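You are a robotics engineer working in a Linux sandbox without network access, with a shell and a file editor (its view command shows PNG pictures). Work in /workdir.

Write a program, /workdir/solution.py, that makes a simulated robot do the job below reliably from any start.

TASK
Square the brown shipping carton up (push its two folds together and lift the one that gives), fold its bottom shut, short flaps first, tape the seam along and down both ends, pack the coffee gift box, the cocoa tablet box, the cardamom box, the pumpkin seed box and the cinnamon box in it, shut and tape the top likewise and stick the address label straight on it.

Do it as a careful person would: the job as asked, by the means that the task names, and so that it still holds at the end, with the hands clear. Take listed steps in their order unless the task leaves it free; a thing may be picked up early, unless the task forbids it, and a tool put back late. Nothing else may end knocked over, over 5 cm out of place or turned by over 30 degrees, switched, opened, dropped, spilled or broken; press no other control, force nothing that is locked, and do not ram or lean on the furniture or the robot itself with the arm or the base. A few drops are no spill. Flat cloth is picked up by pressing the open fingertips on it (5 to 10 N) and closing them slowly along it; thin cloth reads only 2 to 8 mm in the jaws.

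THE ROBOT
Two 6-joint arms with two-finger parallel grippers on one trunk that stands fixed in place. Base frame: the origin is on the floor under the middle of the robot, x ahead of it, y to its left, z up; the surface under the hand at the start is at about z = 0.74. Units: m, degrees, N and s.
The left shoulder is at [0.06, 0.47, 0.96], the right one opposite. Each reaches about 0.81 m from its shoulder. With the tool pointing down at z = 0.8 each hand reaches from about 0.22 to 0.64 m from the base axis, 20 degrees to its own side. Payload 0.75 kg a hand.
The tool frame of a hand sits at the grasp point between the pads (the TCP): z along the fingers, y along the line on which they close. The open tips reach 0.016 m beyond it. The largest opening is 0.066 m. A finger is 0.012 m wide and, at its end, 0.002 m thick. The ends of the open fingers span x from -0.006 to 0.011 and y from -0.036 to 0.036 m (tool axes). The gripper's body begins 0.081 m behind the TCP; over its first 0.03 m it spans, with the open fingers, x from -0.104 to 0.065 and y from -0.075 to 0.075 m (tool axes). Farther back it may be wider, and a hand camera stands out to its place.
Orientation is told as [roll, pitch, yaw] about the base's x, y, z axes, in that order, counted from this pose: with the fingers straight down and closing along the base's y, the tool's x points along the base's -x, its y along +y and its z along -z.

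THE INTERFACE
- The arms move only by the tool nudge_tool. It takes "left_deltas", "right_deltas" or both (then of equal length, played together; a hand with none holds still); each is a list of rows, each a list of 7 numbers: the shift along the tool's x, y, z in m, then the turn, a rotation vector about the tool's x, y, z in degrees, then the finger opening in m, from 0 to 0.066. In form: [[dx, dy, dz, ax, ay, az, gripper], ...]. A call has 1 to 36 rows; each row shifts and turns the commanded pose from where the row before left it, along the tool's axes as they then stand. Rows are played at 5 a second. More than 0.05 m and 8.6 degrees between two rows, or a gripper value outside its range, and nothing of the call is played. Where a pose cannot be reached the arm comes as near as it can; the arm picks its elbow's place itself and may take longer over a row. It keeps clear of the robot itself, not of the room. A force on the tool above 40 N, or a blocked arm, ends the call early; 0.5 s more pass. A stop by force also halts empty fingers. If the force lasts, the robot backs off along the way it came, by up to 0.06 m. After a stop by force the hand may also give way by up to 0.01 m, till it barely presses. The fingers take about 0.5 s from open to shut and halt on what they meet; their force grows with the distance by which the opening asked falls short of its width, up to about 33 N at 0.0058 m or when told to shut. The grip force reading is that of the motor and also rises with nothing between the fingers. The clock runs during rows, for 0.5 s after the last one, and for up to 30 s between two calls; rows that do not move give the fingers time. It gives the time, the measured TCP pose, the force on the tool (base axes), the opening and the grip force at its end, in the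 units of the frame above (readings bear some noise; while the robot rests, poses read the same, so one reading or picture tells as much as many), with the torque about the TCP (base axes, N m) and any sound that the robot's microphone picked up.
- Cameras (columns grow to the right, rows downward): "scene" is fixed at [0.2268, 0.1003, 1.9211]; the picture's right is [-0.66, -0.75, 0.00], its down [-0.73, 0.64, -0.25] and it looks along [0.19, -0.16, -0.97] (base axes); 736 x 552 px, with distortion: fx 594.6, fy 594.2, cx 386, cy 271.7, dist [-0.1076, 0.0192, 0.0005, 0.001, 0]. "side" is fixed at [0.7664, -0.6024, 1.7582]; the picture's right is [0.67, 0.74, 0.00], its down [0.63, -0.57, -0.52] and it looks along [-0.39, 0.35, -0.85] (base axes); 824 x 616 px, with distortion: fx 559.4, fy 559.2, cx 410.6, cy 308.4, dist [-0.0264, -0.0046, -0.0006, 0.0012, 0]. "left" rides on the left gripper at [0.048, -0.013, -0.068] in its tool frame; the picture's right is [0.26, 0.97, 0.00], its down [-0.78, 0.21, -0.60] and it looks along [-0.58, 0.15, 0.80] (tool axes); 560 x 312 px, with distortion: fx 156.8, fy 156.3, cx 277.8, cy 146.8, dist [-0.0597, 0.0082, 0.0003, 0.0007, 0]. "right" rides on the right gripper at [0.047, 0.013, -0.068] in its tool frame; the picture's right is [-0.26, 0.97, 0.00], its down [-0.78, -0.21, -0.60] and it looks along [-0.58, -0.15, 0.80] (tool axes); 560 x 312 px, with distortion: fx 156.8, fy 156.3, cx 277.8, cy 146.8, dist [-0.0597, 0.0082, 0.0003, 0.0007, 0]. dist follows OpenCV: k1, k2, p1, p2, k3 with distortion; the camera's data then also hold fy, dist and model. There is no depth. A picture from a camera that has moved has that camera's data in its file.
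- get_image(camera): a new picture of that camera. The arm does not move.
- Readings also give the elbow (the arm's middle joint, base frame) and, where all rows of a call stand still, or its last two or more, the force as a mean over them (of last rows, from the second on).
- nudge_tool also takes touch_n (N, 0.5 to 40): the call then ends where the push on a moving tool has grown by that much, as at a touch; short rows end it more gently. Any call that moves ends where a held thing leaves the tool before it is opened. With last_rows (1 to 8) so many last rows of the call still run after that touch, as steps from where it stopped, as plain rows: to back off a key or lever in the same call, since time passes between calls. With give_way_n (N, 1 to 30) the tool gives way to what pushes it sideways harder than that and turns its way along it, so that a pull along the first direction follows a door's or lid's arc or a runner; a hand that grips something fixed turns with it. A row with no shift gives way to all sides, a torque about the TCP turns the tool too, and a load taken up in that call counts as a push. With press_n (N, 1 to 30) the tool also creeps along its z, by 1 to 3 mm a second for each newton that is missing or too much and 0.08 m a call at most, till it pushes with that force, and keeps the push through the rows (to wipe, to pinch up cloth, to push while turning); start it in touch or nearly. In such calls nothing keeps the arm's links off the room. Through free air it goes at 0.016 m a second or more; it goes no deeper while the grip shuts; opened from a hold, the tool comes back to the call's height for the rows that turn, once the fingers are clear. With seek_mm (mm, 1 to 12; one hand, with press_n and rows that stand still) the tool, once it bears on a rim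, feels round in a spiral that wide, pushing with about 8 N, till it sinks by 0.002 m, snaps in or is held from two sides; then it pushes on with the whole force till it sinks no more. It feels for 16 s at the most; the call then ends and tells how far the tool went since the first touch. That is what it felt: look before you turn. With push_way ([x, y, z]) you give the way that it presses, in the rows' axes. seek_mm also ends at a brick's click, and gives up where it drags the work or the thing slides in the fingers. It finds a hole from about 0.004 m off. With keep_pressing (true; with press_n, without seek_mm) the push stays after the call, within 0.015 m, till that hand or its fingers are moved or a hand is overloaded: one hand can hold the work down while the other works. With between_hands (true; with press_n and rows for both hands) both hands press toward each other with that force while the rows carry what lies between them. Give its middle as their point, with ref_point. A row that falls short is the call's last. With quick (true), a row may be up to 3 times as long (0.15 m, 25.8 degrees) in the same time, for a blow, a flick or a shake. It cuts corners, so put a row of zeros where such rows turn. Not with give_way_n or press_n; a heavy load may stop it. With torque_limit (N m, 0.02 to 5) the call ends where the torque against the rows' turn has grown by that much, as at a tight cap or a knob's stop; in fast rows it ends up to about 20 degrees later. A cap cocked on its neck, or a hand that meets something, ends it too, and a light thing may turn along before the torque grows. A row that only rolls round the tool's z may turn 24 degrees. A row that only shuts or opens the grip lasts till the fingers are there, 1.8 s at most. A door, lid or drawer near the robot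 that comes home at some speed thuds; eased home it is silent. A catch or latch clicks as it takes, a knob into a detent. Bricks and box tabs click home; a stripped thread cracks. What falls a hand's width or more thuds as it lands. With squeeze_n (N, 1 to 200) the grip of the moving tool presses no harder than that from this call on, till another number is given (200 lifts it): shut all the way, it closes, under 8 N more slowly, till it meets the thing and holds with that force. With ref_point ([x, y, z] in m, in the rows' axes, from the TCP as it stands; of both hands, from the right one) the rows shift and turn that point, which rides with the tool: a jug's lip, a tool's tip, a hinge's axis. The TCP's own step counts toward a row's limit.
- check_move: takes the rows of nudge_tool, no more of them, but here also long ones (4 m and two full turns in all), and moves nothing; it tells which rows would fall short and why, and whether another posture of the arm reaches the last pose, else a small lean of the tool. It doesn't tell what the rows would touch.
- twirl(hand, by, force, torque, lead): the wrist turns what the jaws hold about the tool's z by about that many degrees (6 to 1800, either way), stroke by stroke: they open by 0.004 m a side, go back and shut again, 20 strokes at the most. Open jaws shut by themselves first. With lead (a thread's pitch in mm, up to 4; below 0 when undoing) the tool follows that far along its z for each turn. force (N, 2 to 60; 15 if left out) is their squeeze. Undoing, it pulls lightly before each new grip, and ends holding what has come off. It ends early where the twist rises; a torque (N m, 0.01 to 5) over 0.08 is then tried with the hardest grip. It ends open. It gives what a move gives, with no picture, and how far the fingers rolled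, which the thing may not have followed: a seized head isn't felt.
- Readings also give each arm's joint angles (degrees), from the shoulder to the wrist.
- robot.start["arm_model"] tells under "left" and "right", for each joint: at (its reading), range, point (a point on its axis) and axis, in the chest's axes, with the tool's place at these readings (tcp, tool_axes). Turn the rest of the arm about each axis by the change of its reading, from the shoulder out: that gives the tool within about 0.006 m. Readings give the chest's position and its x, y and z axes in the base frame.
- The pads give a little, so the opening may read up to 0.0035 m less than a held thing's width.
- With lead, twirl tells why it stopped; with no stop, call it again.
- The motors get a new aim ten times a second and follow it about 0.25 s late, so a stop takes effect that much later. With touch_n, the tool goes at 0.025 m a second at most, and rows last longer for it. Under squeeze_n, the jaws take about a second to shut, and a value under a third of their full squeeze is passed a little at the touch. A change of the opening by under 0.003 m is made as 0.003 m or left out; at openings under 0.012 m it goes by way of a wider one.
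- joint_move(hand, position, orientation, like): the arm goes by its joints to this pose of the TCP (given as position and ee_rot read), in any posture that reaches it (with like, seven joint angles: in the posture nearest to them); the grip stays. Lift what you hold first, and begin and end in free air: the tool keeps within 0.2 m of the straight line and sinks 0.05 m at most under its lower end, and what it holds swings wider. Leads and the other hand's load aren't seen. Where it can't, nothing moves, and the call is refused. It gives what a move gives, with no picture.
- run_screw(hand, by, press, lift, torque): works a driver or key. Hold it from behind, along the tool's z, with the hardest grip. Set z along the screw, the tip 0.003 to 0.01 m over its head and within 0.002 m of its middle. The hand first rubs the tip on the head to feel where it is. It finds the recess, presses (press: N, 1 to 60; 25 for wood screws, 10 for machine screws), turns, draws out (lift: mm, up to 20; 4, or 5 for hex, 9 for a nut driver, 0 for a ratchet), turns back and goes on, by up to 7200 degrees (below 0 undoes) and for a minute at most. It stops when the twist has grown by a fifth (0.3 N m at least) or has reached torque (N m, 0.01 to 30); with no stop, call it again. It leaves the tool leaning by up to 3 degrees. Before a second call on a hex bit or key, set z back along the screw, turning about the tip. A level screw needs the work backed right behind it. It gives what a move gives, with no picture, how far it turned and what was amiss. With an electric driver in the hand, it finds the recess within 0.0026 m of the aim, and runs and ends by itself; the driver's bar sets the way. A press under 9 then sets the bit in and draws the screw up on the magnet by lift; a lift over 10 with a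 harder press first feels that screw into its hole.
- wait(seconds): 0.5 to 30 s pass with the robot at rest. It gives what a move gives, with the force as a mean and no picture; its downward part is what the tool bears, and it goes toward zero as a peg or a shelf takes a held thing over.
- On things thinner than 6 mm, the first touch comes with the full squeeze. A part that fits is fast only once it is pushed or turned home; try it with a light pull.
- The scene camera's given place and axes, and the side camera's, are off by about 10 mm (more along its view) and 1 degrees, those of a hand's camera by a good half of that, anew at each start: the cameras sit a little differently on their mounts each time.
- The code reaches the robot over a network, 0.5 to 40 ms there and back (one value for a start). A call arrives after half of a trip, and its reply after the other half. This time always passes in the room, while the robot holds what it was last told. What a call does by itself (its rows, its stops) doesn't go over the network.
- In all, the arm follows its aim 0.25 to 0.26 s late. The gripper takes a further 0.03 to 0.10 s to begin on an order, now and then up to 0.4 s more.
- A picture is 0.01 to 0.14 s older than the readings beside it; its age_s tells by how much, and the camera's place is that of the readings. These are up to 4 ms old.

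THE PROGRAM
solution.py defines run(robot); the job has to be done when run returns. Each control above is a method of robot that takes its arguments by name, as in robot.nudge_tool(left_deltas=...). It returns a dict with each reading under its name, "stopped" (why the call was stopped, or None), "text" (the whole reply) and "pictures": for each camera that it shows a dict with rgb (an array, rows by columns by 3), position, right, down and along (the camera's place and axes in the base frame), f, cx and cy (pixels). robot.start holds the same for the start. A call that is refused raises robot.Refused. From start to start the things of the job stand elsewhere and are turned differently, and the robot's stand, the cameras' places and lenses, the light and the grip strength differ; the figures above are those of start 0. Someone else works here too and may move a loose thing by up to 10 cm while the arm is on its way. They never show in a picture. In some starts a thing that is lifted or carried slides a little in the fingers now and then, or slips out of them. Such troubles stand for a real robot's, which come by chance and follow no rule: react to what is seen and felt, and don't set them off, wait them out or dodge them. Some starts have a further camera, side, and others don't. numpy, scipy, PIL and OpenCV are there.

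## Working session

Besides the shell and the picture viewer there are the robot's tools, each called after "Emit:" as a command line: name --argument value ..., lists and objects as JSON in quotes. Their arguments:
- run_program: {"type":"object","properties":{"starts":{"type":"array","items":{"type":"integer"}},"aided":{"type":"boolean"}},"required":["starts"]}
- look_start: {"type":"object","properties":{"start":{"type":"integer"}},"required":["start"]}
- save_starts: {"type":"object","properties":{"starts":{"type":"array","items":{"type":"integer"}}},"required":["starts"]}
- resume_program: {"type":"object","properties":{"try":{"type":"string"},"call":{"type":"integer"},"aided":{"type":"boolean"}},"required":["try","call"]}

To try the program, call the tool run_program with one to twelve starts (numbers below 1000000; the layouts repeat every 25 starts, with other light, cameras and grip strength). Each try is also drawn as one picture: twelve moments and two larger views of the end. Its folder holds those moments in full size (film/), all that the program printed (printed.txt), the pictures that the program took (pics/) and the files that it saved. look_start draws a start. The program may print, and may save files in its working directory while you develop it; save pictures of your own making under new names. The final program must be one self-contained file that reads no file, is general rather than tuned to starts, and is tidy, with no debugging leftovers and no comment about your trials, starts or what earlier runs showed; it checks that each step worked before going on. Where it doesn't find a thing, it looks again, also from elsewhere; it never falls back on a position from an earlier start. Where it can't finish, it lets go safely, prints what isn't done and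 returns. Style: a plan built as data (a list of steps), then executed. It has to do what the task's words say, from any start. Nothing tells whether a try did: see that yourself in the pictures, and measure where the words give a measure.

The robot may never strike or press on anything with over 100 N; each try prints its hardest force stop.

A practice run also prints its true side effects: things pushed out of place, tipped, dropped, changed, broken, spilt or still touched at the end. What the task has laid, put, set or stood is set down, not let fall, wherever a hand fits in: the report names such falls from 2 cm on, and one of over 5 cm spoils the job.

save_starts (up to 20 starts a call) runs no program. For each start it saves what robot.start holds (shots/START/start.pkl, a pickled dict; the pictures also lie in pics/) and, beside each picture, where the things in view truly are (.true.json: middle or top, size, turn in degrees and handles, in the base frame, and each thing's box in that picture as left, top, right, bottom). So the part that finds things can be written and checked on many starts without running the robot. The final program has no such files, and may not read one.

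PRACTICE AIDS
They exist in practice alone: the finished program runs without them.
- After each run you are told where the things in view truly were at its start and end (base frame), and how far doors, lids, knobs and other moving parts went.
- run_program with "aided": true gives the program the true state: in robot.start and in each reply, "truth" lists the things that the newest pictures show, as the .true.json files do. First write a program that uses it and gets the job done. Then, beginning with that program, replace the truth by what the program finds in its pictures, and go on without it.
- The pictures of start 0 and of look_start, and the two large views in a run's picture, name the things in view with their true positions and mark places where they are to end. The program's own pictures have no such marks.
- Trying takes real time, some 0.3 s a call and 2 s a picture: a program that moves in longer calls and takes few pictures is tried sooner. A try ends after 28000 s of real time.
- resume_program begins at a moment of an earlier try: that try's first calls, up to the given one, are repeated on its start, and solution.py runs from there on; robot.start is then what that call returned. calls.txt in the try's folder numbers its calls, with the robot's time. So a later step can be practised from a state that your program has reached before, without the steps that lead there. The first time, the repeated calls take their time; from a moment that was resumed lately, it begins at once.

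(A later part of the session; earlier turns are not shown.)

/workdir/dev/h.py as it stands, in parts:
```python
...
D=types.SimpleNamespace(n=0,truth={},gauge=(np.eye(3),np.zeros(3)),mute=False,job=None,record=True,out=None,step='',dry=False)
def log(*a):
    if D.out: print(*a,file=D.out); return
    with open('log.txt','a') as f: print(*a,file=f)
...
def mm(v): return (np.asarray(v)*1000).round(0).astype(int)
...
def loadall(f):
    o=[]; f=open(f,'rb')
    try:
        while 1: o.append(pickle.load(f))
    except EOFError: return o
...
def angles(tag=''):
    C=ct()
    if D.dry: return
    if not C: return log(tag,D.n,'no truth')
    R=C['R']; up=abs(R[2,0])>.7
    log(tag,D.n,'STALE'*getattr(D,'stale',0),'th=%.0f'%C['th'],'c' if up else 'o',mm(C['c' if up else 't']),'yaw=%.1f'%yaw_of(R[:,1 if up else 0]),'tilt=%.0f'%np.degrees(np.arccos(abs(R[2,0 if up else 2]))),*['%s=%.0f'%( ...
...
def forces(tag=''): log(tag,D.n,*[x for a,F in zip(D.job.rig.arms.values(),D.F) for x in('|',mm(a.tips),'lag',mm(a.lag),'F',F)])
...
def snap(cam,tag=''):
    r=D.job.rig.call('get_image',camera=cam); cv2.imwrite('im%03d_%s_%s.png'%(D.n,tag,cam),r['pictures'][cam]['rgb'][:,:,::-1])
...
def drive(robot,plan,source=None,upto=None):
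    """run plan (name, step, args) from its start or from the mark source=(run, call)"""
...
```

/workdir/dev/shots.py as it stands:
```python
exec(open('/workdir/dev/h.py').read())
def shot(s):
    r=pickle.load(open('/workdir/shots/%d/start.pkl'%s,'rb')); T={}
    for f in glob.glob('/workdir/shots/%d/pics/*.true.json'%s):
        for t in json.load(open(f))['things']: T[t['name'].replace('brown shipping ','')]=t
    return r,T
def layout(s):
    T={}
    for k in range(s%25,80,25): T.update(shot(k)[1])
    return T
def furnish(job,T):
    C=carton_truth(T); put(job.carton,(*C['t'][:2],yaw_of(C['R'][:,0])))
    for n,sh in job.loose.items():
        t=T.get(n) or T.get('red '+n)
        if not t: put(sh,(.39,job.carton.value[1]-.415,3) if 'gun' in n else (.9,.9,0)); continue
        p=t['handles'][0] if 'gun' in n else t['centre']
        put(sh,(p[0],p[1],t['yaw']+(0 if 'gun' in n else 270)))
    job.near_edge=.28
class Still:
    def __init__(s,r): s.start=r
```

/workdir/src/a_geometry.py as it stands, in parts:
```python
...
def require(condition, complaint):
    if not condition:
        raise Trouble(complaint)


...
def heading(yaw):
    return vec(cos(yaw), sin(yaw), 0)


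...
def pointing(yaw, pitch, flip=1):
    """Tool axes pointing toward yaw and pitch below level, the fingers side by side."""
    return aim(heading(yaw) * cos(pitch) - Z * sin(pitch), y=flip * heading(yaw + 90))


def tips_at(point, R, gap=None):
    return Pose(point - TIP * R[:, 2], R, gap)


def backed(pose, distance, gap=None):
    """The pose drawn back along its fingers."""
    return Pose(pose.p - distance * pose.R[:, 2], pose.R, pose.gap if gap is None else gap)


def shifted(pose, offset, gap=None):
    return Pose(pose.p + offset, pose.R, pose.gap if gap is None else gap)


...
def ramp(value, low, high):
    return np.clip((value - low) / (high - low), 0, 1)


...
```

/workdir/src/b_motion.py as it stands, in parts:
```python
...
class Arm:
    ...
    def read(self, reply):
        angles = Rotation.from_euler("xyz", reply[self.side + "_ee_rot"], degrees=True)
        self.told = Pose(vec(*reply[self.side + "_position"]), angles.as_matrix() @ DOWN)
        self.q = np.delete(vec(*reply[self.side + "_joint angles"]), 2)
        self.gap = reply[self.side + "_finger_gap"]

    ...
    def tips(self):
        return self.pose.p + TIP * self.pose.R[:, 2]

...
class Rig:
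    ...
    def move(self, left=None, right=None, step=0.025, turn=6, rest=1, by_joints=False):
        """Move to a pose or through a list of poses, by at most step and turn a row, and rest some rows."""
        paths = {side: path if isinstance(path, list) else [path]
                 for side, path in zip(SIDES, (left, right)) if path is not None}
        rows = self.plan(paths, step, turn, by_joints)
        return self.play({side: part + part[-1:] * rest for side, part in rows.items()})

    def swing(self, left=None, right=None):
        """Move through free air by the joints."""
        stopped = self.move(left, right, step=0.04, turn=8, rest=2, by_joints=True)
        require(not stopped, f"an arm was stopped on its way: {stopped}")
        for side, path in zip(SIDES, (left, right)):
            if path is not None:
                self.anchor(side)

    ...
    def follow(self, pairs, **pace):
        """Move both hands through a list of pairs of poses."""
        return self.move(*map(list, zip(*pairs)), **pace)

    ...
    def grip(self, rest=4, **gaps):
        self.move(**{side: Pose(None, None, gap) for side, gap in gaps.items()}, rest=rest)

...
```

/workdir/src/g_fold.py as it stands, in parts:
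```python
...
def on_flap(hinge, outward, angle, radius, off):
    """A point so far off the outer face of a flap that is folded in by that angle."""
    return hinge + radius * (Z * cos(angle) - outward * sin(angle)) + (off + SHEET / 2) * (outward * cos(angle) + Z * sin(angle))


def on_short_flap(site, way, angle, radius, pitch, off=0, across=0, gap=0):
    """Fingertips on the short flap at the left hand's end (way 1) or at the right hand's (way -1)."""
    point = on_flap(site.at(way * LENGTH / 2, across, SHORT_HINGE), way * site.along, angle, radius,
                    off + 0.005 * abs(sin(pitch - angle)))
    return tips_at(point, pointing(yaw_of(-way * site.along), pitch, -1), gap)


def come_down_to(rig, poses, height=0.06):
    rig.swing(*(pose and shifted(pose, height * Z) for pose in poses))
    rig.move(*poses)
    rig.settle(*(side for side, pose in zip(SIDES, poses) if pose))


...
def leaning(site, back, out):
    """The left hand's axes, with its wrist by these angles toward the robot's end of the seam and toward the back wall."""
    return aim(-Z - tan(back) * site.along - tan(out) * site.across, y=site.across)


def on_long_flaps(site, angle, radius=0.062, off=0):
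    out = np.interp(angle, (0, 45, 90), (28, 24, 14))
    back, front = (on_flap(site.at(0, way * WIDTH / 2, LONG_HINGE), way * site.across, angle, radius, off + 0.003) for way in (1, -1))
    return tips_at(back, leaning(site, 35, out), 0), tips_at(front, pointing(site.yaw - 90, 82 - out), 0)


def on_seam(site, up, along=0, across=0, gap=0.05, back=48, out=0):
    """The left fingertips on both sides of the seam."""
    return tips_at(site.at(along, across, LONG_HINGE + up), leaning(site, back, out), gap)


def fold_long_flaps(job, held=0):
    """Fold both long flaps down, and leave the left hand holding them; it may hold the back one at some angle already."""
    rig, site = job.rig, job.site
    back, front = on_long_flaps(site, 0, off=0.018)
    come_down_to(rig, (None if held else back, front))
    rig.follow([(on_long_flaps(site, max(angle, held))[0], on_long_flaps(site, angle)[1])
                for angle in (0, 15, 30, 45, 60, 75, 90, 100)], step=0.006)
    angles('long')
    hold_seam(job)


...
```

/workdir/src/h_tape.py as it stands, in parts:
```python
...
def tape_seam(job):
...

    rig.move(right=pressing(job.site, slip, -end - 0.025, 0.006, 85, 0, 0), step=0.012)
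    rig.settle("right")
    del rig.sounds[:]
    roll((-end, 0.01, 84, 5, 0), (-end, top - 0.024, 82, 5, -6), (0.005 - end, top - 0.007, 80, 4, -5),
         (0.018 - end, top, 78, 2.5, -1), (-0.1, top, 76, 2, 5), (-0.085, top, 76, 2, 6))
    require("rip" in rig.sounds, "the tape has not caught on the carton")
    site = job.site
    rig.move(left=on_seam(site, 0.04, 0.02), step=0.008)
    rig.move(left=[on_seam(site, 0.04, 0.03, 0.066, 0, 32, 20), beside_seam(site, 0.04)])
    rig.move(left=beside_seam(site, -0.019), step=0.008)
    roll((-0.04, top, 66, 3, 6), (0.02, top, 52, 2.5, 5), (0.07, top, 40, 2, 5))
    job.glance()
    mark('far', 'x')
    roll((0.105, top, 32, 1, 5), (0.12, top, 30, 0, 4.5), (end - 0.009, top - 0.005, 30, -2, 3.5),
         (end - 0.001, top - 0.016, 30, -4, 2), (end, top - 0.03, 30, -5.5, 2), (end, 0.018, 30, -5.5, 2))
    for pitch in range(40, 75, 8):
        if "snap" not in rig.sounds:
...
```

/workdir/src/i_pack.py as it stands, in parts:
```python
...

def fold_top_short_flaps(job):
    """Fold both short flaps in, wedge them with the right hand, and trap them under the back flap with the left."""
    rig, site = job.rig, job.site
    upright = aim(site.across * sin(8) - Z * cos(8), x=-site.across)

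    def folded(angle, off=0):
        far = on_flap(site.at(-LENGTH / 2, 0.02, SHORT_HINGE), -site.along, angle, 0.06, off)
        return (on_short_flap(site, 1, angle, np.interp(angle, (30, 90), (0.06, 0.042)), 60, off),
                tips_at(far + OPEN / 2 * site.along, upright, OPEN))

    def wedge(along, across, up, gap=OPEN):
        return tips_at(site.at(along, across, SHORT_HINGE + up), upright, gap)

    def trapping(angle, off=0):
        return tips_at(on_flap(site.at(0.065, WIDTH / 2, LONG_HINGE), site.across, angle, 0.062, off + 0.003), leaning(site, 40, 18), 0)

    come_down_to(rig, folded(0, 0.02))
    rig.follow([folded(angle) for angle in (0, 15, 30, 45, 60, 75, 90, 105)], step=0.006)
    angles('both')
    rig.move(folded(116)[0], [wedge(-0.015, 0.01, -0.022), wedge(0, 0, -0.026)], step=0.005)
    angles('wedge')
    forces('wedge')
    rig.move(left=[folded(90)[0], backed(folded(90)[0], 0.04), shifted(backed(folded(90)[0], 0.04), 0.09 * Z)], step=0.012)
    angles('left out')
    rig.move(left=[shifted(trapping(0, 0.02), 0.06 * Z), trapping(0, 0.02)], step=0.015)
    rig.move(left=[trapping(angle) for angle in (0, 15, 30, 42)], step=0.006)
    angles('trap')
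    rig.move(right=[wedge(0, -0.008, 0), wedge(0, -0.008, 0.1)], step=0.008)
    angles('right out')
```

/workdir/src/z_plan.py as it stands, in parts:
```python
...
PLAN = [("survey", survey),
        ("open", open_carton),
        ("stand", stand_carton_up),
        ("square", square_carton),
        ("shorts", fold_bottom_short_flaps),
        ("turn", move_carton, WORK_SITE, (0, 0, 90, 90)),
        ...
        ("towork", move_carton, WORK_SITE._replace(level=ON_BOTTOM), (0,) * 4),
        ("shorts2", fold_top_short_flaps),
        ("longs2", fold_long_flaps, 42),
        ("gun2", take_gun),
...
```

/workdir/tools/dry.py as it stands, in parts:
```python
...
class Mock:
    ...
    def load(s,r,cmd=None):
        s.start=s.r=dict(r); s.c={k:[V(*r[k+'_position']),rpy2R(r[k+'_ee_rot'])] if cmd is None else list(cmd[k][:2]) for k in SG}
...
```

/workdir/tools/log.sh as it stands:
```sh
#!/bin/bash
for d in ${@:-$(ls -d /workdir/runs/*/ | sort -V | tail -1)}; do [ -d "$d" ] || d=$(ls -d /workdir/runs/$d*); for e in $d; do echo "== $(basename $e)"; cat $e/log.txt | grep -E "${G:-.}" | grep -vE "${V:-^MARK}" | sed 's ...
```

Emit:
resume_program --try "074_start4" --call 287 --aided true

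```text
start 4: the program ran to its end; ended at 750 s after 32 calls; force stops 1, the hardest at 40 N; side effects: enc carton right top is still touched; enc carton back top is still touched; picture: runs/075_start4/film.png
truly, at the start (base frame, m): coffee gift box middle [0.336, 0.305, 0.76], turned -80.0 degrees; brown shipping carton inside top [0.326, 0.098, 0.828], turned -66.0 degrees; cocoa tablet box middle [0.325, 0.413, 0.758], turned -176.0 degrees; cardamom box middle [0.34, 0.523, 0.755], turned 69.0 degrees; pumpkin seed box middle [0.53, -0.422, 0.756], turned -112.0 degrees; cinnamon box middle [0.395, -0.424, 0.754], turned -87.0 degrees; address label middle [0.6, 0.354, 0.815], turned -110.0 degrees; brown shipping carton left top flap middle [0.435, 0.185, 0.749], turned to 0.0 degrees (shut 90.0, open 0.0); brown shipping carton left wall middle [0.353, 0.148, 0.749], turned to 2.0 degrees (shut 90.0, open 0.0); brown shipping carton front top flap middle [0.453, 0.154, 0.742], turned to 0.0 degrees (shut 90.0, open 0.0); brown shipping carton left bottom flap middle [0.271, 0.112, 0.749], turned to 0.0 degrees (shut 90.0, open 0.0); brown shipping carton back bottom flap middle [0.35, -0.077, 0.752], turned to 0.0 degrees (shut 90.0, open 0.0); brown shipping carton right bottom flap middle [0.367, -0.108, 0.745], turned to -0.0 degrees (shut 90.0, open 0.0); brown shipping carton front bottom flap middle [0.281, 0.078, 0.742], turned to 0.0 degrees (shut 90.0, open 0.0); brown shipping carton back wall middle [0.436, -0.039, 0.752], turned to 178.0 degrees (shut 90.0, open 0.0); label feeder middle [0.624, 0.345, 0.777], turned -110.0 degrees
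truly, at the end (base frame, m): brown shipping carton middle [0.456, -0.103, 0.792], turned 164.0 degrees; coffee gift box middle [0.417, -0.05, 0.767], turned -106.0 degrees; cocoa tablet box middle [0.519, -0.081, 0.765], turned 61.0 degrees; cardamom box middle [0.456, 0.03, 0.762], turned 74.0 degrees; pumpkin seed box middle [0.552, 0.004, 0.763], turned -106.0 degrees; cinnamon box middle [0.549, -0.01, 0.793], turned 75.0 degrees; address label middle [0.6, 0.354, 0.815], turned -110.0 degrees; brown shipping carton right top flap middle [0.407, 0.0, 0.835], turned to 94.9 degrees (shut 90.0, open 0.0); brown shipping carton right wall middle [0.366, 0.014, 0.792], turned to 92.1 degrees (shut 90.0, open 0.0); brown shipping carton front top flap middle [0.456, -0.103, 0.886], turned to -0.5 degrees (shut 90.0, open 0.0); brown shipping carton right bottom flap middle [0.407, 0.0, 0.745], turned to 89.7 degrees (shut 90.0, open 0.0); brown shipping carton back top flap middle [0.499, 0.021, 0.845], turned to 87.6 degrees (shut 90.0, open 0.0); brown shipping carton front bottom flap middle [0.468, -0.061, 0.742], turned to 90.0 degrees (shut 90.0, open 0.0); brown shipping carton back wall middle [0.511, 0.062, 0.792], turned to 87.9 degrees (shut 90.0, open 0.0); brown shipping carton left top flap middle [0.559, -0.041, 0.839], turned to 89.7 degrees (shut 90.0, open 0.0); brown shipping carton left bottom flap middle [0.559, -0.041, 0.745], turned to 89.7 degrees (shut 90.0, open 0.0)
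truly, parts that move: brown shipping carton left top flap turns from 90 (shut) to 0 (open) degrees: 0 at the start, 0 to 109.1 on the way, 89.7 at the end; brown shipping carton left wall turns from 90 (shut) to 0 (open) degrees: 2 at the start, 2 to 92 on the way, 92 at the end; brown shipping carton front top flap turns from 90 (shut) to 0 (open) degrees: 0 at the start, -1.8 to 3 on the way, -0.5 at the end; brown shipping carton left bottom flap turns from 90 (shut) to 0 (open) degrees: 0 at the start, 0 to 89.9 on the way, 89.7 at the end; brown shipping carton back bottom flap turns from 90 (shut) to 0 (open) degrees: 0 at the start, 0 to 90.2 on the way, 90 at the end; brown shipping carton right bottom flap turns from 90 (shut) to 0 (open) degrees: -0 at the start, -0 to 89.9 on the way, 89.7 at the end; brown shipping carton front bottom flap turns from 90 (shut) to 0 (open) degrees: 0 at the start, 0 to 90.2 on the way, 90 at the end; brown shipping carton back wall turns from 90 (shut) to 0 (open) degrees: 178 at the start, 87.8 to 178 on the way, 87.9 at the end
```

```bash
cd /workdir; V=xx tools/log.sh
```

```text
== 075_start4
MARK 287 towork
 seen 300 [414 -26] [159 88 1 -1 0 3] err [-2 1] yaw 0.2 th -4.3 match 0.84 0.93 0.82
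done 1s 300 th=92 c [416 -28 792] yaw=-21.5 lag [0 2 0] [-4 -2 -2]
MARK 300 shorts2
both 304 th=92 c [416 -29 792] yaw=-22.0 bb=90 rb=90 lt=97 rt=84 lag [3 -3 8] [2 1 5]
wedge 305 th=92 c [414 -30 792] yaw=-22.4 bb=90 fb=90 lt=109 rt=97 lag [2 -4 5] [5 -3 -3]
wedge 305 | [342 -1 832] lag [2 -4 5] F [1 -4 6] | [419 -29 811] lag [5 -3 -3] F [15 14 0]
left out 306 th=92 c [413 -30 792] yaw=-22.5 bb=90 fb=90 lb=90 lt=109 rt=97 lag [-1 -2 -4] [4 -3 -2]
trap 308 th=92 c [412 -30 792] yaw=-22.1 bb=90 fb=90 lb=90 bt=32 lt=108 rt=96 lag [8 5 2] [3 -3 -1]
right out 309 th=92 c [404 -42 792] yaw=-17.0 bb=90 rb=90 bt=20 lt=88 rt=78 lag [4 1 1] [0 -2 -11]
done 0s 309 th=92 c [404 -42 792] yaw=-17.0 bb=90 rb=90 bt=20 lt=88 rt=78 lag [4 1 1] [0 -2 -11]
MARK 309 longs2
STOP 314 stopped in row 26 (right hand): the force on the tool passed its limit at 40 N (the readin
long 314 th=92 c [491 -20 792] yaw=-23.6 bb=90 fb=90 rb=90 bt=19 lt=87 rt=77 lag [0 0 0] [0 -1 0]
STOP 315 stopped in row 19 (left hand): the arm was blocked; the commanded pose is now the measured
tips [-1 -10 -5]
done 0s 319 th=92 c [486 -18 792] yaw=-15.8 bb=90 fb=90 rb=90 bt=88 lt=90 rt=95 lag [-1 -9 22] [0 1 6]
MARK 319 end
```

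```bash
cd /workdir; ls runs/075_start4/film; sed -n '300,320p' runs/075_start4/calls.txt | cut -c1-150; python - <<'EOF'
import cv2
im=cv2.imread('/workdir/runs/075_start4/film.png'); print(im.shape)
EOF
```

```text
00_462s.png
01_487s.png
02_517s.png
03_545s.png
04_575s.png
05_609s.png
06_609s.png
07_643s.png
08_665s.png
09_689s.png
10_726s.png
11_750s.png
300 689.1 s get_image
301 694.4 s nudge_tool
302 695.8 s nudge_tool
303 696.7 s nudge_tool
304 702.5 s nudge_tool
305 704.8 s nudge_tool
306 708.4 s nudge_tool
307 716.1 s nudge_tool
308 719.5 s nudge_tool
309 723.6 s nudge_tool
310 725.5 s nudge_tool
311 726.9 s nudge_tool
312 727.8 s nudge_tool
313 728.7 s nudge_tool
314 734.3 s nudge_tool
315 738.6 s nudge_tool
316 744.4 s nudge_tool
317 745.7 s nudge_tool
318 747.8 s nudge_tool
319 749.8 s nudge_tool
(1000, 1280, 3)
```

View /workdir/runs/075_start4/film/10_726s.png

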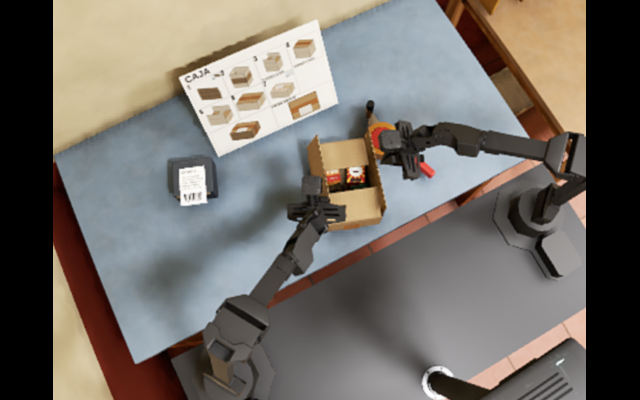

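```bash
cd /workdir; python - <<'EOF'
p='/workdir/src/i_pack.py'; s=open(p).read()
a=s.index('def fold_top_short_flaps')
s=s[:a]+'''def fold_top_short_flaps(job):
    """Fold both short flaps in, wedge them with the right hand, and shut the back flap on them with the left."""
    rig, site = job.rig, job.site
    upright = aim(site.across * sin(6) - Z * cos(6), x=-site.across)

    def folded(angle, off=0):
        far = on_flap(site.at(-LENGTH / 2, 0.015, SHORT_HINGE), -site.along, angle, 0.06, off)
        return (on_short_flap(site, 1, angle, np.interp(angle, (30, 90), (0.06, 0.045)), 57, off),
                tips_at(far + OPEN / 2 * site.along, upright, OPEN))

    def wedge(along, across, up, gap=OPEN):
        return tips_at(site.at(along, across, SHORT_HINGE + up), upright, gap)

    def trapping(angle, off=0):
        return tips_at(on_flap(site.at(0.065, WIDTH / 2, LONG_HINGE), site.across, angle, 0.06, off + 0.003), leaning(site, 38, 16), 0)

    come_down_to(rig, folded(0, 0.02))
    rig.follow([folded(angle) for angle in (0, 15, 30, 45, 60, 75, 90, 108)], step=0.006)
    angles('both')
    rig.move(folded(124)[0], [wedge(-0.015, -0.01, -0.022), wedge(0, -0.025, -0.026)], step=0.005)
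    angles('wedge')
    forces('wedge')
    rig.move(left=[folded(90)[0], backed(folded(90)[0], 0.04), shifted(backed(folded(90)[0], 0.04), 0.09 * Z)], step=0.012)
    angles('left out')
    rig.move(left=[shifted(trapping(0, 0.02), 0.06 * Z), trapping(0, 0.02)], step=0.015)
    rig.move(left=[trapping(angle) for angle in (0, 15, 30, 45)], step=0.006)
    angles('trap')
    rig.move(left=[trapping(angle) for angle in (60, 75, 90, 100)], step=0.006)
    angles('trap')
    rig.grip(right=0.02)
    angles('narrow')
    rig.move(right=[wedge(0, -0.025, 0.04, 0.02), wedge(-0.02, -0.04, 0.13, 0)], step=0.01)
    angles('right out')
'''
open(p,'w').write(s)
p='/workdir/src/g_fold.py'; s=open(p).read()
s=s.replace('''    out = np.interp(angle, (0, 45, 90), (28, 24, 14))
    back, front = (on_flap(site.at(0, way * WIDTH / 2, LONG_HINGE), way''','''    out, apart = np.interp(angle, (0, 45, 90), (28, 24, 14)), 0.022 * ramp(angle, 55, 90)
    back, front = (on_flap(site.at(way * apart, way * WIDTH / 2, LONG_HINGE), way''')
open(p,'w').write(s)
p='/workdir/src/z_plan.py'; s=open(p).read()
s=s.replace('fold_long_flaps, 42','fold_long_flaps, 100')
open(p,'w').write(s)
EOF
python tools/dry2.py longs,shorts2,longs2 4 11 12 2>&1 | tail -60
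cat > solution.py <<'EOF'
exec(open('/workdir/dev/h.py').read())
def run(robot):
    drive(robot,PLAN[19:],('075_start4',300),'longs2')
EOF
```

```text
longs    hands        3 start 11 1214 | rig.follow([(on_long_flaps(site, max(angle, held))[0], on_long_flaps(s
shorts2  r1486 ease   -26 start 11 1486 | come_down_to(rig, folded(0, 0.02))
shorts2  r1487 ease   -20 start 11 1487 | rig.follow([folded(angle) for angle in (0, 15, 30, 45, 60, 75, 90, 108
shorts2  l1497 q5    10 start 11 1497 | rig.move(left=[trapping(angle) for angle in (60, 75, 90, 100)], step=0
shorts2  hands        8 start 12 1489 | rig.move(folded(124)[0], [wedge(-0.015, -0.01, -0.022), wedge(0, -0.02
longs2   l1214 q5    11 start 11 1214 | rig.follow([(on_long_flaps(site, max(angle, held))[0], on_long_flaps(s
longs2   hands        2 start 11 1214 | rig.follow([(on_long_flaps(site, max(angle, held))[0], on_long_flaps(s
```

Emit:
resume_program --try "075_start4" --call 300 --aided true

```text
start 4: the program ran to its end; ended at 750 s after 21 calls; force stops 0; side effects: enc carton back top is still touched; enc carton front top is still touched; picture: runs/076_start4/film.png
truly, at the start (base frame, m): coffee gift box middle [0.336, 0.305, 0.76], turned -80.0 degrees; brown shipping carton inside top [0.326, 0.098, 0.828], turned -66.0 degrees; cocoa tablet box middle [0.325, 0.413, 0.758], turned -176.0 degrees; cardamom box middle [0.34, 0.523, 0.755], turned 69.0 degrees; pumpkin seed box middle [0.53, -0.422, 0.756], turned -112.0 degrees; cinnamon box middle [0.395, -0.424, 0.754], turned -87.0 degrees; address label middle [0.6, 0.354, 0.815], turned -110.0 degrees; brown shipping carton left top flap middle [0.435, 0.185, 0.749], turned to 0.0 degrees (shut 90.0, open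 0.0); brown shipping carton left wall middle [0.353, 0.148, 0.749], turned to 2.0 degrees (shut 90.0, open 0.0); brown shipping carton front top flap middle [0.453, 0.154, 0.742], turned to 0.0 degrees (shut 90.0, open 0.0); brown shipping carton left bottom flap middle [0.271, 0.112, 0.749], turned to 0.0 degrees (shut 90.0, open 0.0); brown shipping carton back bottom flap middle [0.35, -0.077, 0.752], turned to 0.0 degrees (shut 90.0, open 0.0); brown shipping carton right bottom flap middle [0.367, -0.108, 0.745], turned to -0.0 degrees (shut 90.0, open 0.0); brown shipping carton front bottom flap middle [0.281, 0.078, 0.742], turned to 0.0 degrees (shut 90.0, open 0.0); brown shipping carton back wall middle [0.436, -0.039, 0.752], turned to 178.0 degrees (shut 90.0, open 0.0); label feeder middle [0.624, 0.345, 0.777], turned -110.0 degrees
truly, at the end (base frame, m): brown shipping carton middle [0.409, -0.135, 0.792], turned 159.0 degrees; address label middle [0.6, 0.354, 0.815], turned -110.0 degrees; brown shipping carton right top flap middle [0.37, -0.028, 0.839], turned to 90.0 degrees (shut 90.0, open 0.0); brown shipping carton back top flap middle [0.462, -0.015, 0.843], turned to 90.3 degrees (shut 90.0, open 0.0); brown shipping carton front top flap middle [0.425, -0.095, 0.843], turned to 90.3 degrees (shut 90.0, open 0.0); brown shipping carton right wall middle [0.33, -0.011, 0.792], turned to 92.0 degrees (shut 90.0, open 0.0); brown shipping carton back wall middle [0.478, 0.025, 0.792], turned to 88.0 degrees (shut 90.0, open 0.0); brown shipping carton left top flap middle [0.518, -0.082, 0.839], turned to 90.0 degrees (shut 90.0, open 0.0); brown shipping carton left wall middle [0.557, -0.099, 0.792], turned to 92.0 degrees (shut 90.0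, open 0.0); red tape gun middle [0.447, -0.244, 0.769], turned 17.0 degrees; carton leaflet middle [0.767, 0.038, 0.873], turned -91.0 degrees; label feeder middle [0.624, 0.345, 0.777], turned -110.0 degrees
truly, parts that move: brown shipping carton left top flap turns from 90 (shut) to 0 (open) degrees: 0 at the start, 0 to 107.4 on the way, 90 at the end; brown shipping carton left wall turns from 90 (shut) to 0 (open) degrees: 2 at the start, 2 to 92 on the way, 92 at the end; brown shipping carton front top flap turns from 90 (shut) to 0 (open) degrees: 0 at the start, -6.2 to 90.3 on the way, 90.3 at the end; brown shipping carton left bottom flap turns from 90 (shut) to 0 (open) degrees: 0 at the start, 0 to 89.8 on the way, 89.7 at the end; brown shipping carton back bottom flap turns from 90 (shut) to 0 (open) degrees: 0 at the start, 0 to 90.1 on the way, 90 at the end; brown shipping carton right bottom flap turns from 90 (shut) to 0 (open) degrees: -0 at the start, -0 to 89.9 on the way, 89.7 at the end; brown shipping carton front bottom flap turns from 90 (shut) to 0 (open) degrees: 0 at the start, 0 to 90.1 on the way, 90 at the end; brown shipping carton back wall turns from 90 (shut) to 0 (open) degrees: 178 at the start, 88 to 178 on the way, 88 at the end
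```

```bash
cd /workdir; V=xx tools/log.sh
```

```text
== 076_start4
MARK 300 shorts2
both 304 th=92 c [416 -29 792] yaw=-22.1 rb=90 lt=96 rt=88 lag [4 -4 8] [2 1 9]
wedge 305 th=92 c [411 -33 792] yaw=-23.7 bb=90 fb=90 rb=90 ft=-6 lt=107 rt=106 lag [3 -3 5] [4 -2 0]
wedge 305 | [343 -1 825] lag [3 -3 5] F [2 -2 8] | [408 -51 813] lag [4 -2 0] F [14 14 1]
left out 306 th=92 c [411 -33 792] yaw=-23.8 bb=90 fb=90 lb=90 ft=-6 lt=107 rt=96 lag [0 -3 -5] [3 -2 0]
trap 308 th=92 c [410 -35 793] yaw=-23.1 bb=90 fb=90 lb=90 bt=33 ft=-5 lt=107 rt=94 lag [8 4 2] [3 -3 1]
trap 309 th=92 c [410 -35 792] yaw=-23.1 bb=90 fb=90 bt=91 ft=-5 lt=106 rt=94 lag [6 -2 7] [3 -3 1]
narrow 310 th=92 c [410 -35 792] yaw=-23.1 bb=90 fb=90 bt=90 ft=-5 lt=90 rt=90 lag [6 -2 7] [2 -2 1]
right out 311 th=92 c [410 -35 792] yaw=-23.1 bb=90 rb=90 bt=90 lt=90 rt=90 lag [6 -2 7] [2 -2 -8]
done 0s 311 th=92 c [410 -35 792] yaw=-23.1 bb=90 rb=90 bt=90 lt=90 rt=90 lag [6 -2 7] [2 -2 -8]
MARK 311 longs2
long 316 th=92 c [446 -47 792] yaw=-20.7 fb=90 rb=90 bt=90 ft=90 lt=90 rt=90 lag [4 -3 7] [1 2 7]
tips [7 -11 3]
done 0s 321 th=92 c [447 -53 792] yaw=-20.7 bb=90 rb=90 bt=90 ft=90 lt=90 rt=90 lag [6 -11 29] [0 0 -4]
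MARK 321 end
```

```bash
cd /workdir; python - <<'EOF'
p='/workdir/src/g_fold.py'; s=open(p).read()
a=s.index('def on_long_flaps'); b=s.index('def on_seam')
s=s[:a]+'''def on_long_flaps(site, angle, along, off=0):
    """The left fingertips on the back flap, so far along the seam, and the right ones on the middle of the front flap."""
    back, front = (on_flap(site.at(at, way * WIDTH / 2, LONG_HINGE), way * site.across, angle, 0.06, off + 0.003)
                   for way, at in ((1, along), (-1, 0)))
    return (tips_at(back, leaning(site, 35, np.interp(angle, (0, 45, 90), (28, 22, 10))), 0),
            tips_at(front, pointing(site.yaw - 90, 56), 0))


'''+s[b:]
a=s.index('def fold_long_flaps')
s=s[:a]+'''def fold_long_flaps(job, along=0, held=0):
    """Fold both long flaps down, and leave the left hand holding them; it may hold the back one at some angle already."""
    rig, site = job.rig, job.site
    back, front = on_long_flaps(site, 0, along, 0.018)
    come_down_to(rig, (None if held else back, front))
    rig.follow([(on_long_flaps(site, max(angle, held), along)[0], on_long_flaps(site, angle, along)[1])
                for angle in (0, 15, 30, 45, 60, 75, 90, 100)], step=0.006)
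    angles('long')
    aside, along = tips_at(site.at(along / 2 - 0.035, -0.045, LONG_HINGE - 0.015), pointing(site.yaw - 90, 56), 0), max(along, 0.03)
    rig.move(on_seam(site, -0.015, along, 0.02, 0, 40, 10), aside, step=0.006)
    rig.move(left=on_seam(site, -0.005, along, 0, 0.05, 44, 10), step=0.006, rest=3)
    rig.move(left=on_seam(site, -0.022, along), step=0.006)
    rig.move(right=backed(aside, 0.12), step=0.015)
    rig.move(left=on_seam(site, -0.027, along), step=0.006)
    log('tips',mm(rig.left.tips-site.at(along,0,LONG_HINGE)))
    require(rig.left.tips[2] < site.level + LONG_HINGE + 0.012, "the long flaps do not lie flat")
'''
open(p,'w').write(s)
p='/workdir/src/i_pack.py'; s=open(p).read()
a=s.index('    def trapping'); b=s.index('    come_down_to(rig, folded(0')
s=s[:a]+'''    def trapping(angle, off=0):
        return on_long_flaps(site, angle, along, off)[0]

'''+s[b:]
s=s.replace('def fold_top_short_flaps(job):','def fold_top_short_flaps(job, along):')
open(p,'w').write(s)
p='/workdir/src/z_plan.py'; s=open(p).read()
s=s.replace('fold_long_flaps, 100','fold_long_flaps, 0.06, 100').replace('fold_top_short_flaps)','fold_top_short_flaps, 0.06)')
open(p,'w').write(s)
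p='/workdir/src/h_tape.py'; s=open(p).read()
s=s.replace("    rig.move(left=on_seam(site, 0.04, 0.02), step=0.008)\n","    rig.move(left=shifted(rig.left.goal, 0.065 * Z), step=0.008)\n")
open(p,'w').write(s)
EOF
python tools/dry2.py longs,tape1,shorts2,longs2,tape2 4 11 12 2>&1 | tail -60
cat > solution.py <<'EOF'
exec(open('/workdir/dev/h.py').read())
def run(robot):
    drive(robot,PLAN[19:],('075_start4',300))
EOF
```

```text
tape1    l speed    -18 start 11 1332 | rig.move(left=[on_seam(site, 0.04, 0.03, 0.066, 0, 32, 20), beside_sea
shorts2  r1483 ease   -26 start 11 1483 | come_down_to(rig, folded(0, 0.02))
shorts2  r1484 ease   -20 start 11 1484 | rig.follow([folded(angle) for angle in (0, 15, 30, 45, 60, 75, 90, 108
shorts2  hands        8 start 11 1498 | rig.move(right=[wedge(0, -0.025, 0.04, 0.02), wedge(-0.02, -0.04, 0.13
tape2    l speed    -32 start 11 1332 | rig.move(left=[on_seam(site, 0.04, 0.03, 0.066, 0, 32, 20), beside_sea
```

Emit:
resume_program --try "075_start4" --call 300 --aided true

```text
start 4: the program ran to its end; ended at 903 s after 81 calls; force stops 0; side effects: none; picture: runs/077_start4/film.png
truly, at the start (base frame, m): coffee gift box middle [0.336, 0.305, 0.76], turned -80.0 degrees; brown shipping carton inside top [0.326, 0.098, 0.828], turned -66.0 degrees; cocoa tablet box middle [0.325, 0.413, 0.758], turned -176.0 degrees; cardamom box middle [0.34, 0.523, 0.755], turned 69.0 degrees; pumpkin seed box middle [0.53, -0.422, 0.756], turned -112.0 degrees; cinnamon box middle [0.395, -0.424, 0.754], turned -87.0 degrees; address label middle [0.6, 0.354, 0.815], turned -110.0 degrees; brown shipping carton left top flap middle [0.435, 0.185, 0.749], turned to 0.0 degrees (shut 90.0, open 0.0); brown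 shipping carton left wall middle [0.353, 0.148, 0.749], turned to 2.0 degrees (shut 90.0, open 0.0); brown shipping carton front top flap middle [0.453, 0.154, 0.742], turned to 0.0 degrees (shut 90.0, open 0.0); brown shipping carton left bottom flap middle [0.271, 0.112, 0.749], turned to 0.0 degrees (shut 90.0, open 0.0); brown shipping carton back bottom flap middle [0.35, -0.077, 0.752], turned to 0.0 degrees (shut 90.0, open 0.0); brown shipping carton right bottom flap middle [0.367, -0.108, 0.745], turned to -0.0 degrees (shut 90.0, open 0.0); brown shipping carton front bottom flap middle [0.281, 0.078, 0.742], turned to 0.0 degrees (shut 90.0, open 0.0); brown shipping carton back wall middle [0.436, -0.039, 0.752], turned to 178.0 degrees (shut 90.0, open 0.0); label feeder middle [0.624, 0.345, 0.777], turned -110.0 degrees
truly, at the end (base frame, m): brown shipping carton middle [0.367, -0.121, 0.792], turned 157.0 degrees; cardamom box middle [0.384, 0.01, 0.762], turned 67.0 degrees; address label middle [0.6, 0.354, 0.815], turned -110.0 degrees; red tape gun middle [0.446, -0.246, 0.769], turned 19.0 degrees; brown shipping carton front top flap middle [0.385, -0.081, 0.843], turned to 90.2 degrees (shut 90.0, open 0.0); brown shipping carton left top flap middle [0.477, -0.072, 0.839], turned to 90.0 degrees (shut 90.0, open 0.0); brown shipping carton left wall middle [0.516, -0.091, 0.792], turned to 91.9 degrees (shut 90.0, open 0.0); brown shipping carton back top flap middle [0.425, -0.003, 0.843], turned to 90.3 degrees (shut 90.0, open 0.0); brown shipping carton right top flap middle [0.332, -0.012, 0.839], turned to 90.0 degrees (shut 90.0, open 0.0); brown shipping carton right wall middle [0.293, 0.006, 0.792], turned to 91.9 degrees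 (shut 90.0, open 0.0); brown shipping carton back wall middle [0.442, 0.036, 0.792], turned to 88.1 degrees (shut 90.0, open 0.0)
truly, parts that move: brown shipping carton left top flap turns from 90 (shut) to 0 (open) degrees: 0 at the start, 0 to 107.2 on the way, 90 at the end; brown shipping carton left wall turns from 90 (shut) to 0 (open) degrees: 2 at the start, 2 to 92 on the way, 91.9 at the end; brown shipping carton front top flap turns from 90 (shut) to 0 (open) degrees: 0 at the start, -6.4 to 90.3 on the way, 90.2 at the end; brown shipping carton left bottom flap turns from 90 (shut) to 0 (open) degrees: 0 at the start, 0 to 89.8 on the way, 89.7 at the end; brown shipping carton back bottom flap turns from 90 (shut) to 0 (open) degrees: 0 at the start, 0 to 90 on the way, 90 at the end; brown shipping carton right bottom flap turns from 90 (shut) to 0 (open) degrees: -0 at the start, -0 to 89.8 on the way, 89.7 at the end; brown shipping carton front bottom flap turns from 90 (shut) to 0 (open) degrees: 0 at the start, 0 to 90 on the way, 90 at the end; brown shipping carton back wall turns from 90 (shut) to 0 (open) degrees: 178 at the start, 88 to 178 on the way, 88.1 at the end
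```

```bash
cd /workdir; V=xx W=200 tools/log.sh
```

```text
== 077_start4
MARK 300 shorts2
both 304 th=92 c [416 -29 792] yaw=-22.1 rb=90 lt=96 rt=88 lag [4 -4 8] [2 1 9]
wedge 305 th=92 c [411 -33 792] yaw=-23.6 bb=90 fb=90 rb=90 ft=-6 lt=107 rt=106 lag [3 -3 5] [4 -1 0]
wedge 305 | [343 -1 825] lag [3 -3 5] F [1 0 7] | [408 -50 814] lag [4 -1 0] F [14 14 1]
left out 306 th=92 c [411 -33 792] yaw=-23.6 bb=90 fb=90 lb=90 ft=-6 lt=107 rt=96 lag [0 -3 -5] [4 -1 0]
trap 308 th=92 c [409 -35 793] yaw=-23.0 bb=90 fb=90 lb=90 bt=32 ft=-5 lt=107 rt=94 lag [8 3 2] [3 -3 1]
trap 309 th=92 c [408 -35 792] yaw=-22.8 bb=90 fb=90 bt=90 ft=-5 lt=107 rt=94 lag [6 -3 7] [3 -3 1]
narrow 310 th=92 c [408 -36 792] yaw=-22.9 bb=90 fb=90 bt=90 ft=-5 lt=90 rt=90 lag [6 -3 7] [1 -2 1]
right out 311 th=92 c [408 -36 792] yaw=-22.9 bb=90 rb=90 bt=90 lt=90 rt=90 lag [6 -3 7] [1 -1 -9]
done 0s 311 th=92 c [408 -36 792] yaw=-22.9 bb=90 rb=90 bt=90 lt=90 rt=90 lag [6 -3 7] [1 -1 -9]
MARK 311 longs2
long 316 th=92 c [408 -36 792] yaw=-22.9 fb=90 rb=90 bt=90 ft=90 lt=90 rt=90 lag [6 -3 7] [3 0 9]
tips [6 -13 3]
done 0s 321 th=92 c [408 -41 792] yaw=-23.2 bb=90 fb=90 rb=90 bt=90 ft=90 rt=90 lag [5 -12 29] [0 1 -2]
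MARK 321 gun2
 over 324 tape [371 -272] 364 err [3 15] -14.5 match 0.13
 over 328 tape [371 -286] 19 err [3 2] 0.7 match 0.66
shut 331 roller in hand [183 28 -3] turn [0. 0.1 -0.3] gap 0.0217 lag [-1 -1 -1] [29 30 107 0 44 -170]
rolled 332 roller in hand [178 23 -1] turn [0.1 0.3 -0.8] gap 0.0217 lag [1 0 1] [-6 43 93 73 108 -170]
up 334 roller in hand [178 23 -2] turn [0.1 0.6 -1.1] gap 0.0217 lag [-1 0 1] [-6 34 93 75 111 -161]
low 339 roller in hand [177 25 -1] turn [0.1 0.3 -0.7] gap 0.0217 lag [0 -1 -2] [20 0 118 0 -28 0]
done 1s 339 th=92 c [408 -41 792] yaw=-23.1 bt=90 ft=90 lt=90 rt=90 lag [5 -15 29] [0 -1 -2]
MARK 339 tape2
 seen 343 [407 -39] [157 88 90 90 90 90] err [-1 2] yaw 0.1 th -3.8 match 0.97
measured [185 24 -1] ['0.43', '0.57'] 344 roller in hand [176 26 -1] turn [0.1 0.5 -0.3] gap 0.0217 lag [1 0 -2] [22 33 76 -73 -48 58]
 348 want [-142 10] 84 true [-140 -6 7] al 84 ax [0 2] lag [-10 -5 -12] slid [-2 -1] -0.1 fl 90 90 rips 1
 349 want [-142 49] 82 true [-141 -5 54] al 81 ax [0 3] lag [-8 -3 -15] slid [-2 -1] -0.1 fl 90 90 rips 3
 350 want [-137 66] 80 true [-113 2 71] al 85 ax [-1 2] lag [-2 2 -13] slid [-2 -1] -0.1 fl 90 90 rips 3
 351 want [-124 73] 78 true [-105 2 70] al 82 ax [-1 2] lag [-1 2 -12] slid [-2 -1] -0.1 fl 90 90 rips 3
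 352 want [-100 73] 76 true [-88 3 70] al 79 ax [-1 1] lag [-3 0 1] slid [-2 -1] -0.1 fl 90 90 rips 4
 353 want [-85 73] 76 true [-72 6 70] al 79 ax [-1 0] lag [-1 1 3] slid [-2 -1] -0.1 fl 90 90 rips 5
 357 want [-40 73] 66 true [-19 7 71] al 71 ax [-1 0] lag [-2 1 7] slid [-2 -1] -0.1 fl 90 90 rips 8
 358 want [20 73] 52 true [39 7 72] al 56 ax [0 0] lag [-2 1 10] slid [-2 -1] -0.1 fl 90 90 rips 10
 359 want [70 73] 40 true [82 6 71] al 43 ax [0 0] lag [-2 1 10] slid [-2 -1] -0.1 fl 90 90 rips 12
 seen 360 [407 -39] [157 88 90 90 90 90] err [-1 2] yaw -0.0 th -3.8 match 0.91
MARK 360 far
 361 want [105 73] 32 true [114 6 71] al 34 ax [0 0] lag [-2 2 10] slid [-2 -1] 0.0 fl 90 90 rips 14
 362 want [120 73] 30 true [136 1 58] al 35 ax [1 1] lag [2 0 2] slid [-2 -1] 0.0 fl 90 90 rips 14
 363 want [133 68] 30 true [137 -3 55] al 33 ax [2 2] lag [-2 -1 -2] slid [-2 -1] 0.0 fl 90 90 rips 14
 364 want [141 57] 30 true [137 -1 54] al 31 ax [1 2] lag [-2 -1 -2] slid [-2 -1] 0.0 fl 90 90 rips 14
 365 want [142 43] 30 true [138 -1 41] al 30 ax [1 2] lag [3 -1 0] slid [-2 -1] 0.0 fl 90 90 rips 15
 366 want [142 18] 30 true [137 0 17] al 30 ax [1 2] lag [2 0 0] slid [-2 -1] 0.0 fl 90 90 rips 15
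 367 want [142 18] 40 true [137 0 14] al 40 ax [0 2] lag [4 0 -10] slid [-2 -1] 0.0 fl 90 90 rips 15
 368 want [142 18] 48 true [136 -1 17] al 47 ax [0 2] lag [4 1 -9] slid [-2 -1] 0.0 fl 90 90 rips 15
SND 369 snap
 369 want [142 18] 56 true [137 -1 18] al 55 ax [0 2] lag [5 1 -7] slid [-2 -1] 0.0 fl 90 90 rips 15
done 1s 371 th=92 c [408 -41 792] yaw=-23.1 bt=90 ft=90 lt=90 rt=90 lag [1 -2 -3] [1 1 -10]
MARK 371 gunback2
over 377 roller in hand [181 27 2] turn [-0.1 -0.7 0.3] gap 0.0217 lag [-1 -1 -1] [-6 34 93 75 111 -160]
laid 379 roller in hand [184 29 -6] turn [0.3 1.5 0. ] gap 0.0217 lag [-3 -3 -2] [29 30 107 0 46 -171]
done 0s 381 th=92 c [408 -41 792] yaw=-23.1 bt=90 ft=90 lt=90 rt=90 lag [-2 0 2] [-2 -2 -2]
MARK 381 end
```

View /workdir/runs/077_start4/film.png

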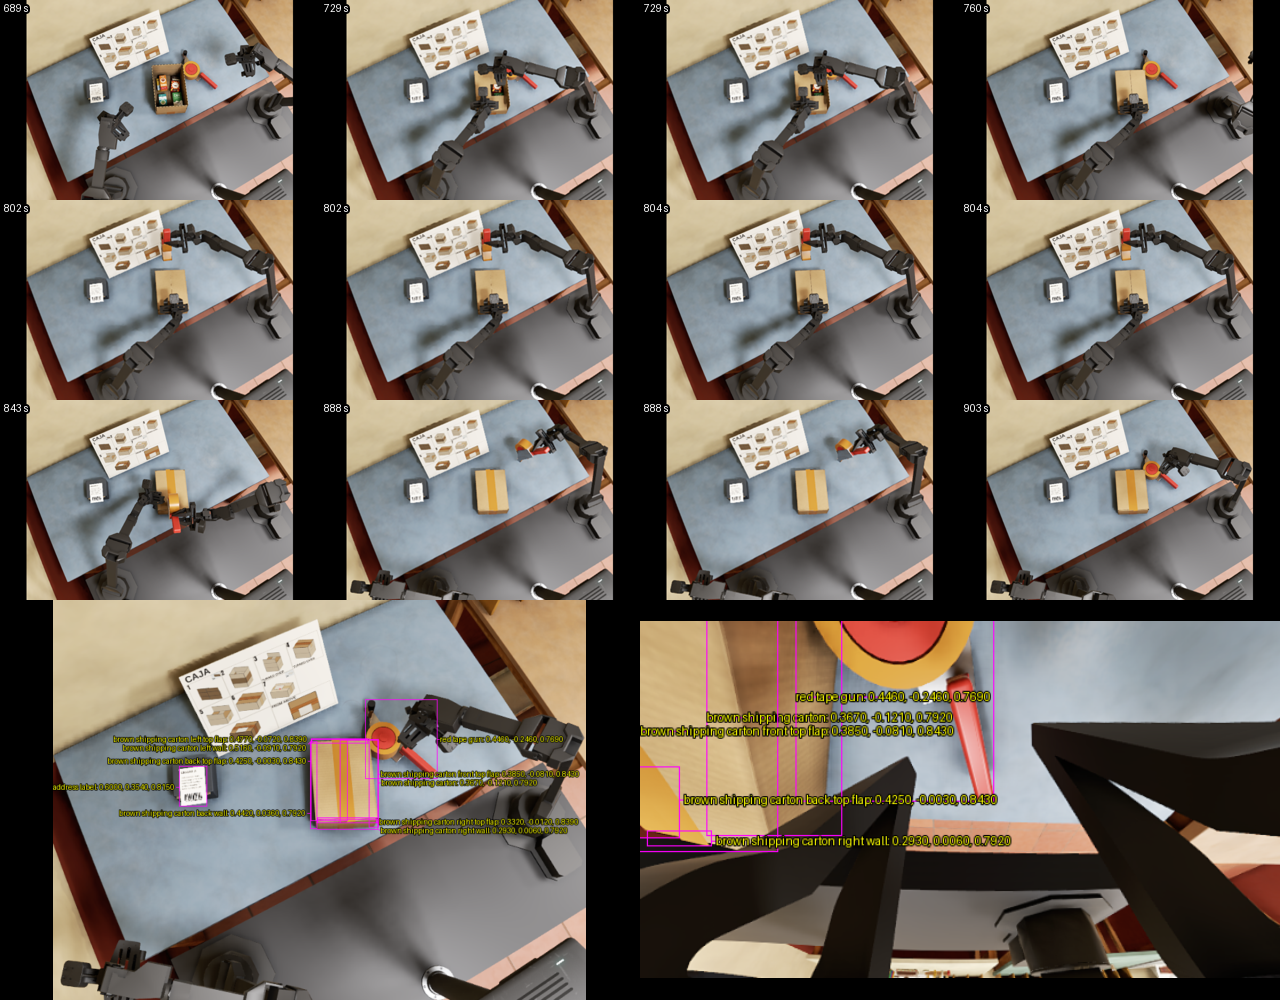

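```bash
cd /workdir; python - <<'EOF'
exec(open('/workdir/dev/h.py').read())
RR=loadall('/workdir/runs/'+sorted(os.listdir('/workdir/runs'))[63]+'/replies.pkl') if 0 else None
import glob
for d in sorted(glob.glob('/workdir/runs/06*'))[:8]:
    n=[ (a,list(r['pictures'])) for a,k,r in loadall(d+'/replies.pkl') if r and k=='get_image'][:16]
    print(d,n)
r,T=None,None
import json
for f in glob.glob('/workdir/shots/4/pics/*scene*.true.json'):
    for t in json.load(open(f))['things']:
        if 'label' in t['name'] or 'leaf' in t['name']: print(t)
EOF
```

```text
Traceback (most recent call last):
  File "<stdin>", line 5, in <module>
  File "<string>", line 21, in loadall
FileNotFoundError: [Errno 2] No such file or directory: '/workdir/runs/060_start3/replies.pkl'
```

```bash
cd /workdir; ls -d runs/06* runs/07*; python - <<'EOF'
exec(open('/workdir/dev/h.py').read())
import json
for f in glob.glob('/workdir/shots/4/pics/*scene*.true.json'):
    for t in json.load(open(f))['things']:
        if 'label' in t['name'] or 'leaf' in t['name']: print(t)
EOF
ls tmp/*.png | head -50
```

```text
runs/060_start3
runs/060_start5
runs/061_start19
runs/061_start3
runs/061_start4
runs/062_start3
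runs/063_start3
runs/064_start3
runs/065_start4
runs/066_start4
runs/067_start4
runs/068_start4
runs/069_start4
runs/070_start4
runs/071_start4
runs/072_start4
runs/073_start4
runs/074_start4
runs/075_start4
runs/076_start4
runs/077_start4
{'name': 'address label', 'centre': [0.6, 0.354, 0.815], 'size': [0.076, 0.114, 0.0], 'yaw': -110.0, 'tilt': 0, 'foot_top_z': [0.814, 0.816], 'box': [174, 229, 212, 284]}
{'name': 'label feeder', 'centre': [0.624, 0.345, 0.777], 'size': [0.12, 0.118, 0.075], 'yaw': -110.0, 'tilt': 0, 'foot_top_z': [0.74, 0.815], 'box': [164, 216, 228, 280]}
tmp/a.png
tmp/b.png
tmp/m.png
```

```bash
cd /workdir; cat > solution.py <<'EOF'
exec(open('/workdir/dev/h.py').read())
def lookat(job):
    rig=job.rig; L=job.loose['address label']; e=L.centre+0.057*heading(L.yaw)+0.815*Z
    log(L.value, D.truth.get('address label'))
    rig.swing(right=PARKED)
    rig.swing(left=Pose(e+vec(0,0,.06)+.03*heading(L.yaw),pointing(L.yaw+180,50,-1),OPEN)); snap('left','a')
    rig.swing(left=Pose(e+vec(0,0,.0)+.06*heading(L.yaw),pointing(L.yaw+180,25,1),OPEN)); snap('left','b')
    rig.swing(left=[Pose(e+vec(0,0,.05)+.06*heading(L.yaw),pointing(L.yaw+180,25,1),OPEN),Pose(vec(.6,.1,.95),pointing(-15,20,1),OPEN)]); snap('left','c')
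    rig.swing(left=Pose(vec(.62,.0,.9),pointing(-10,5,1),OPEN)); snap('left','d')
    rig.swing(left=PARKED)
def run(robot):
    drive(robot,[('look',lookat)],('077_start4',381))
EOF
```

```text
(no output)
```

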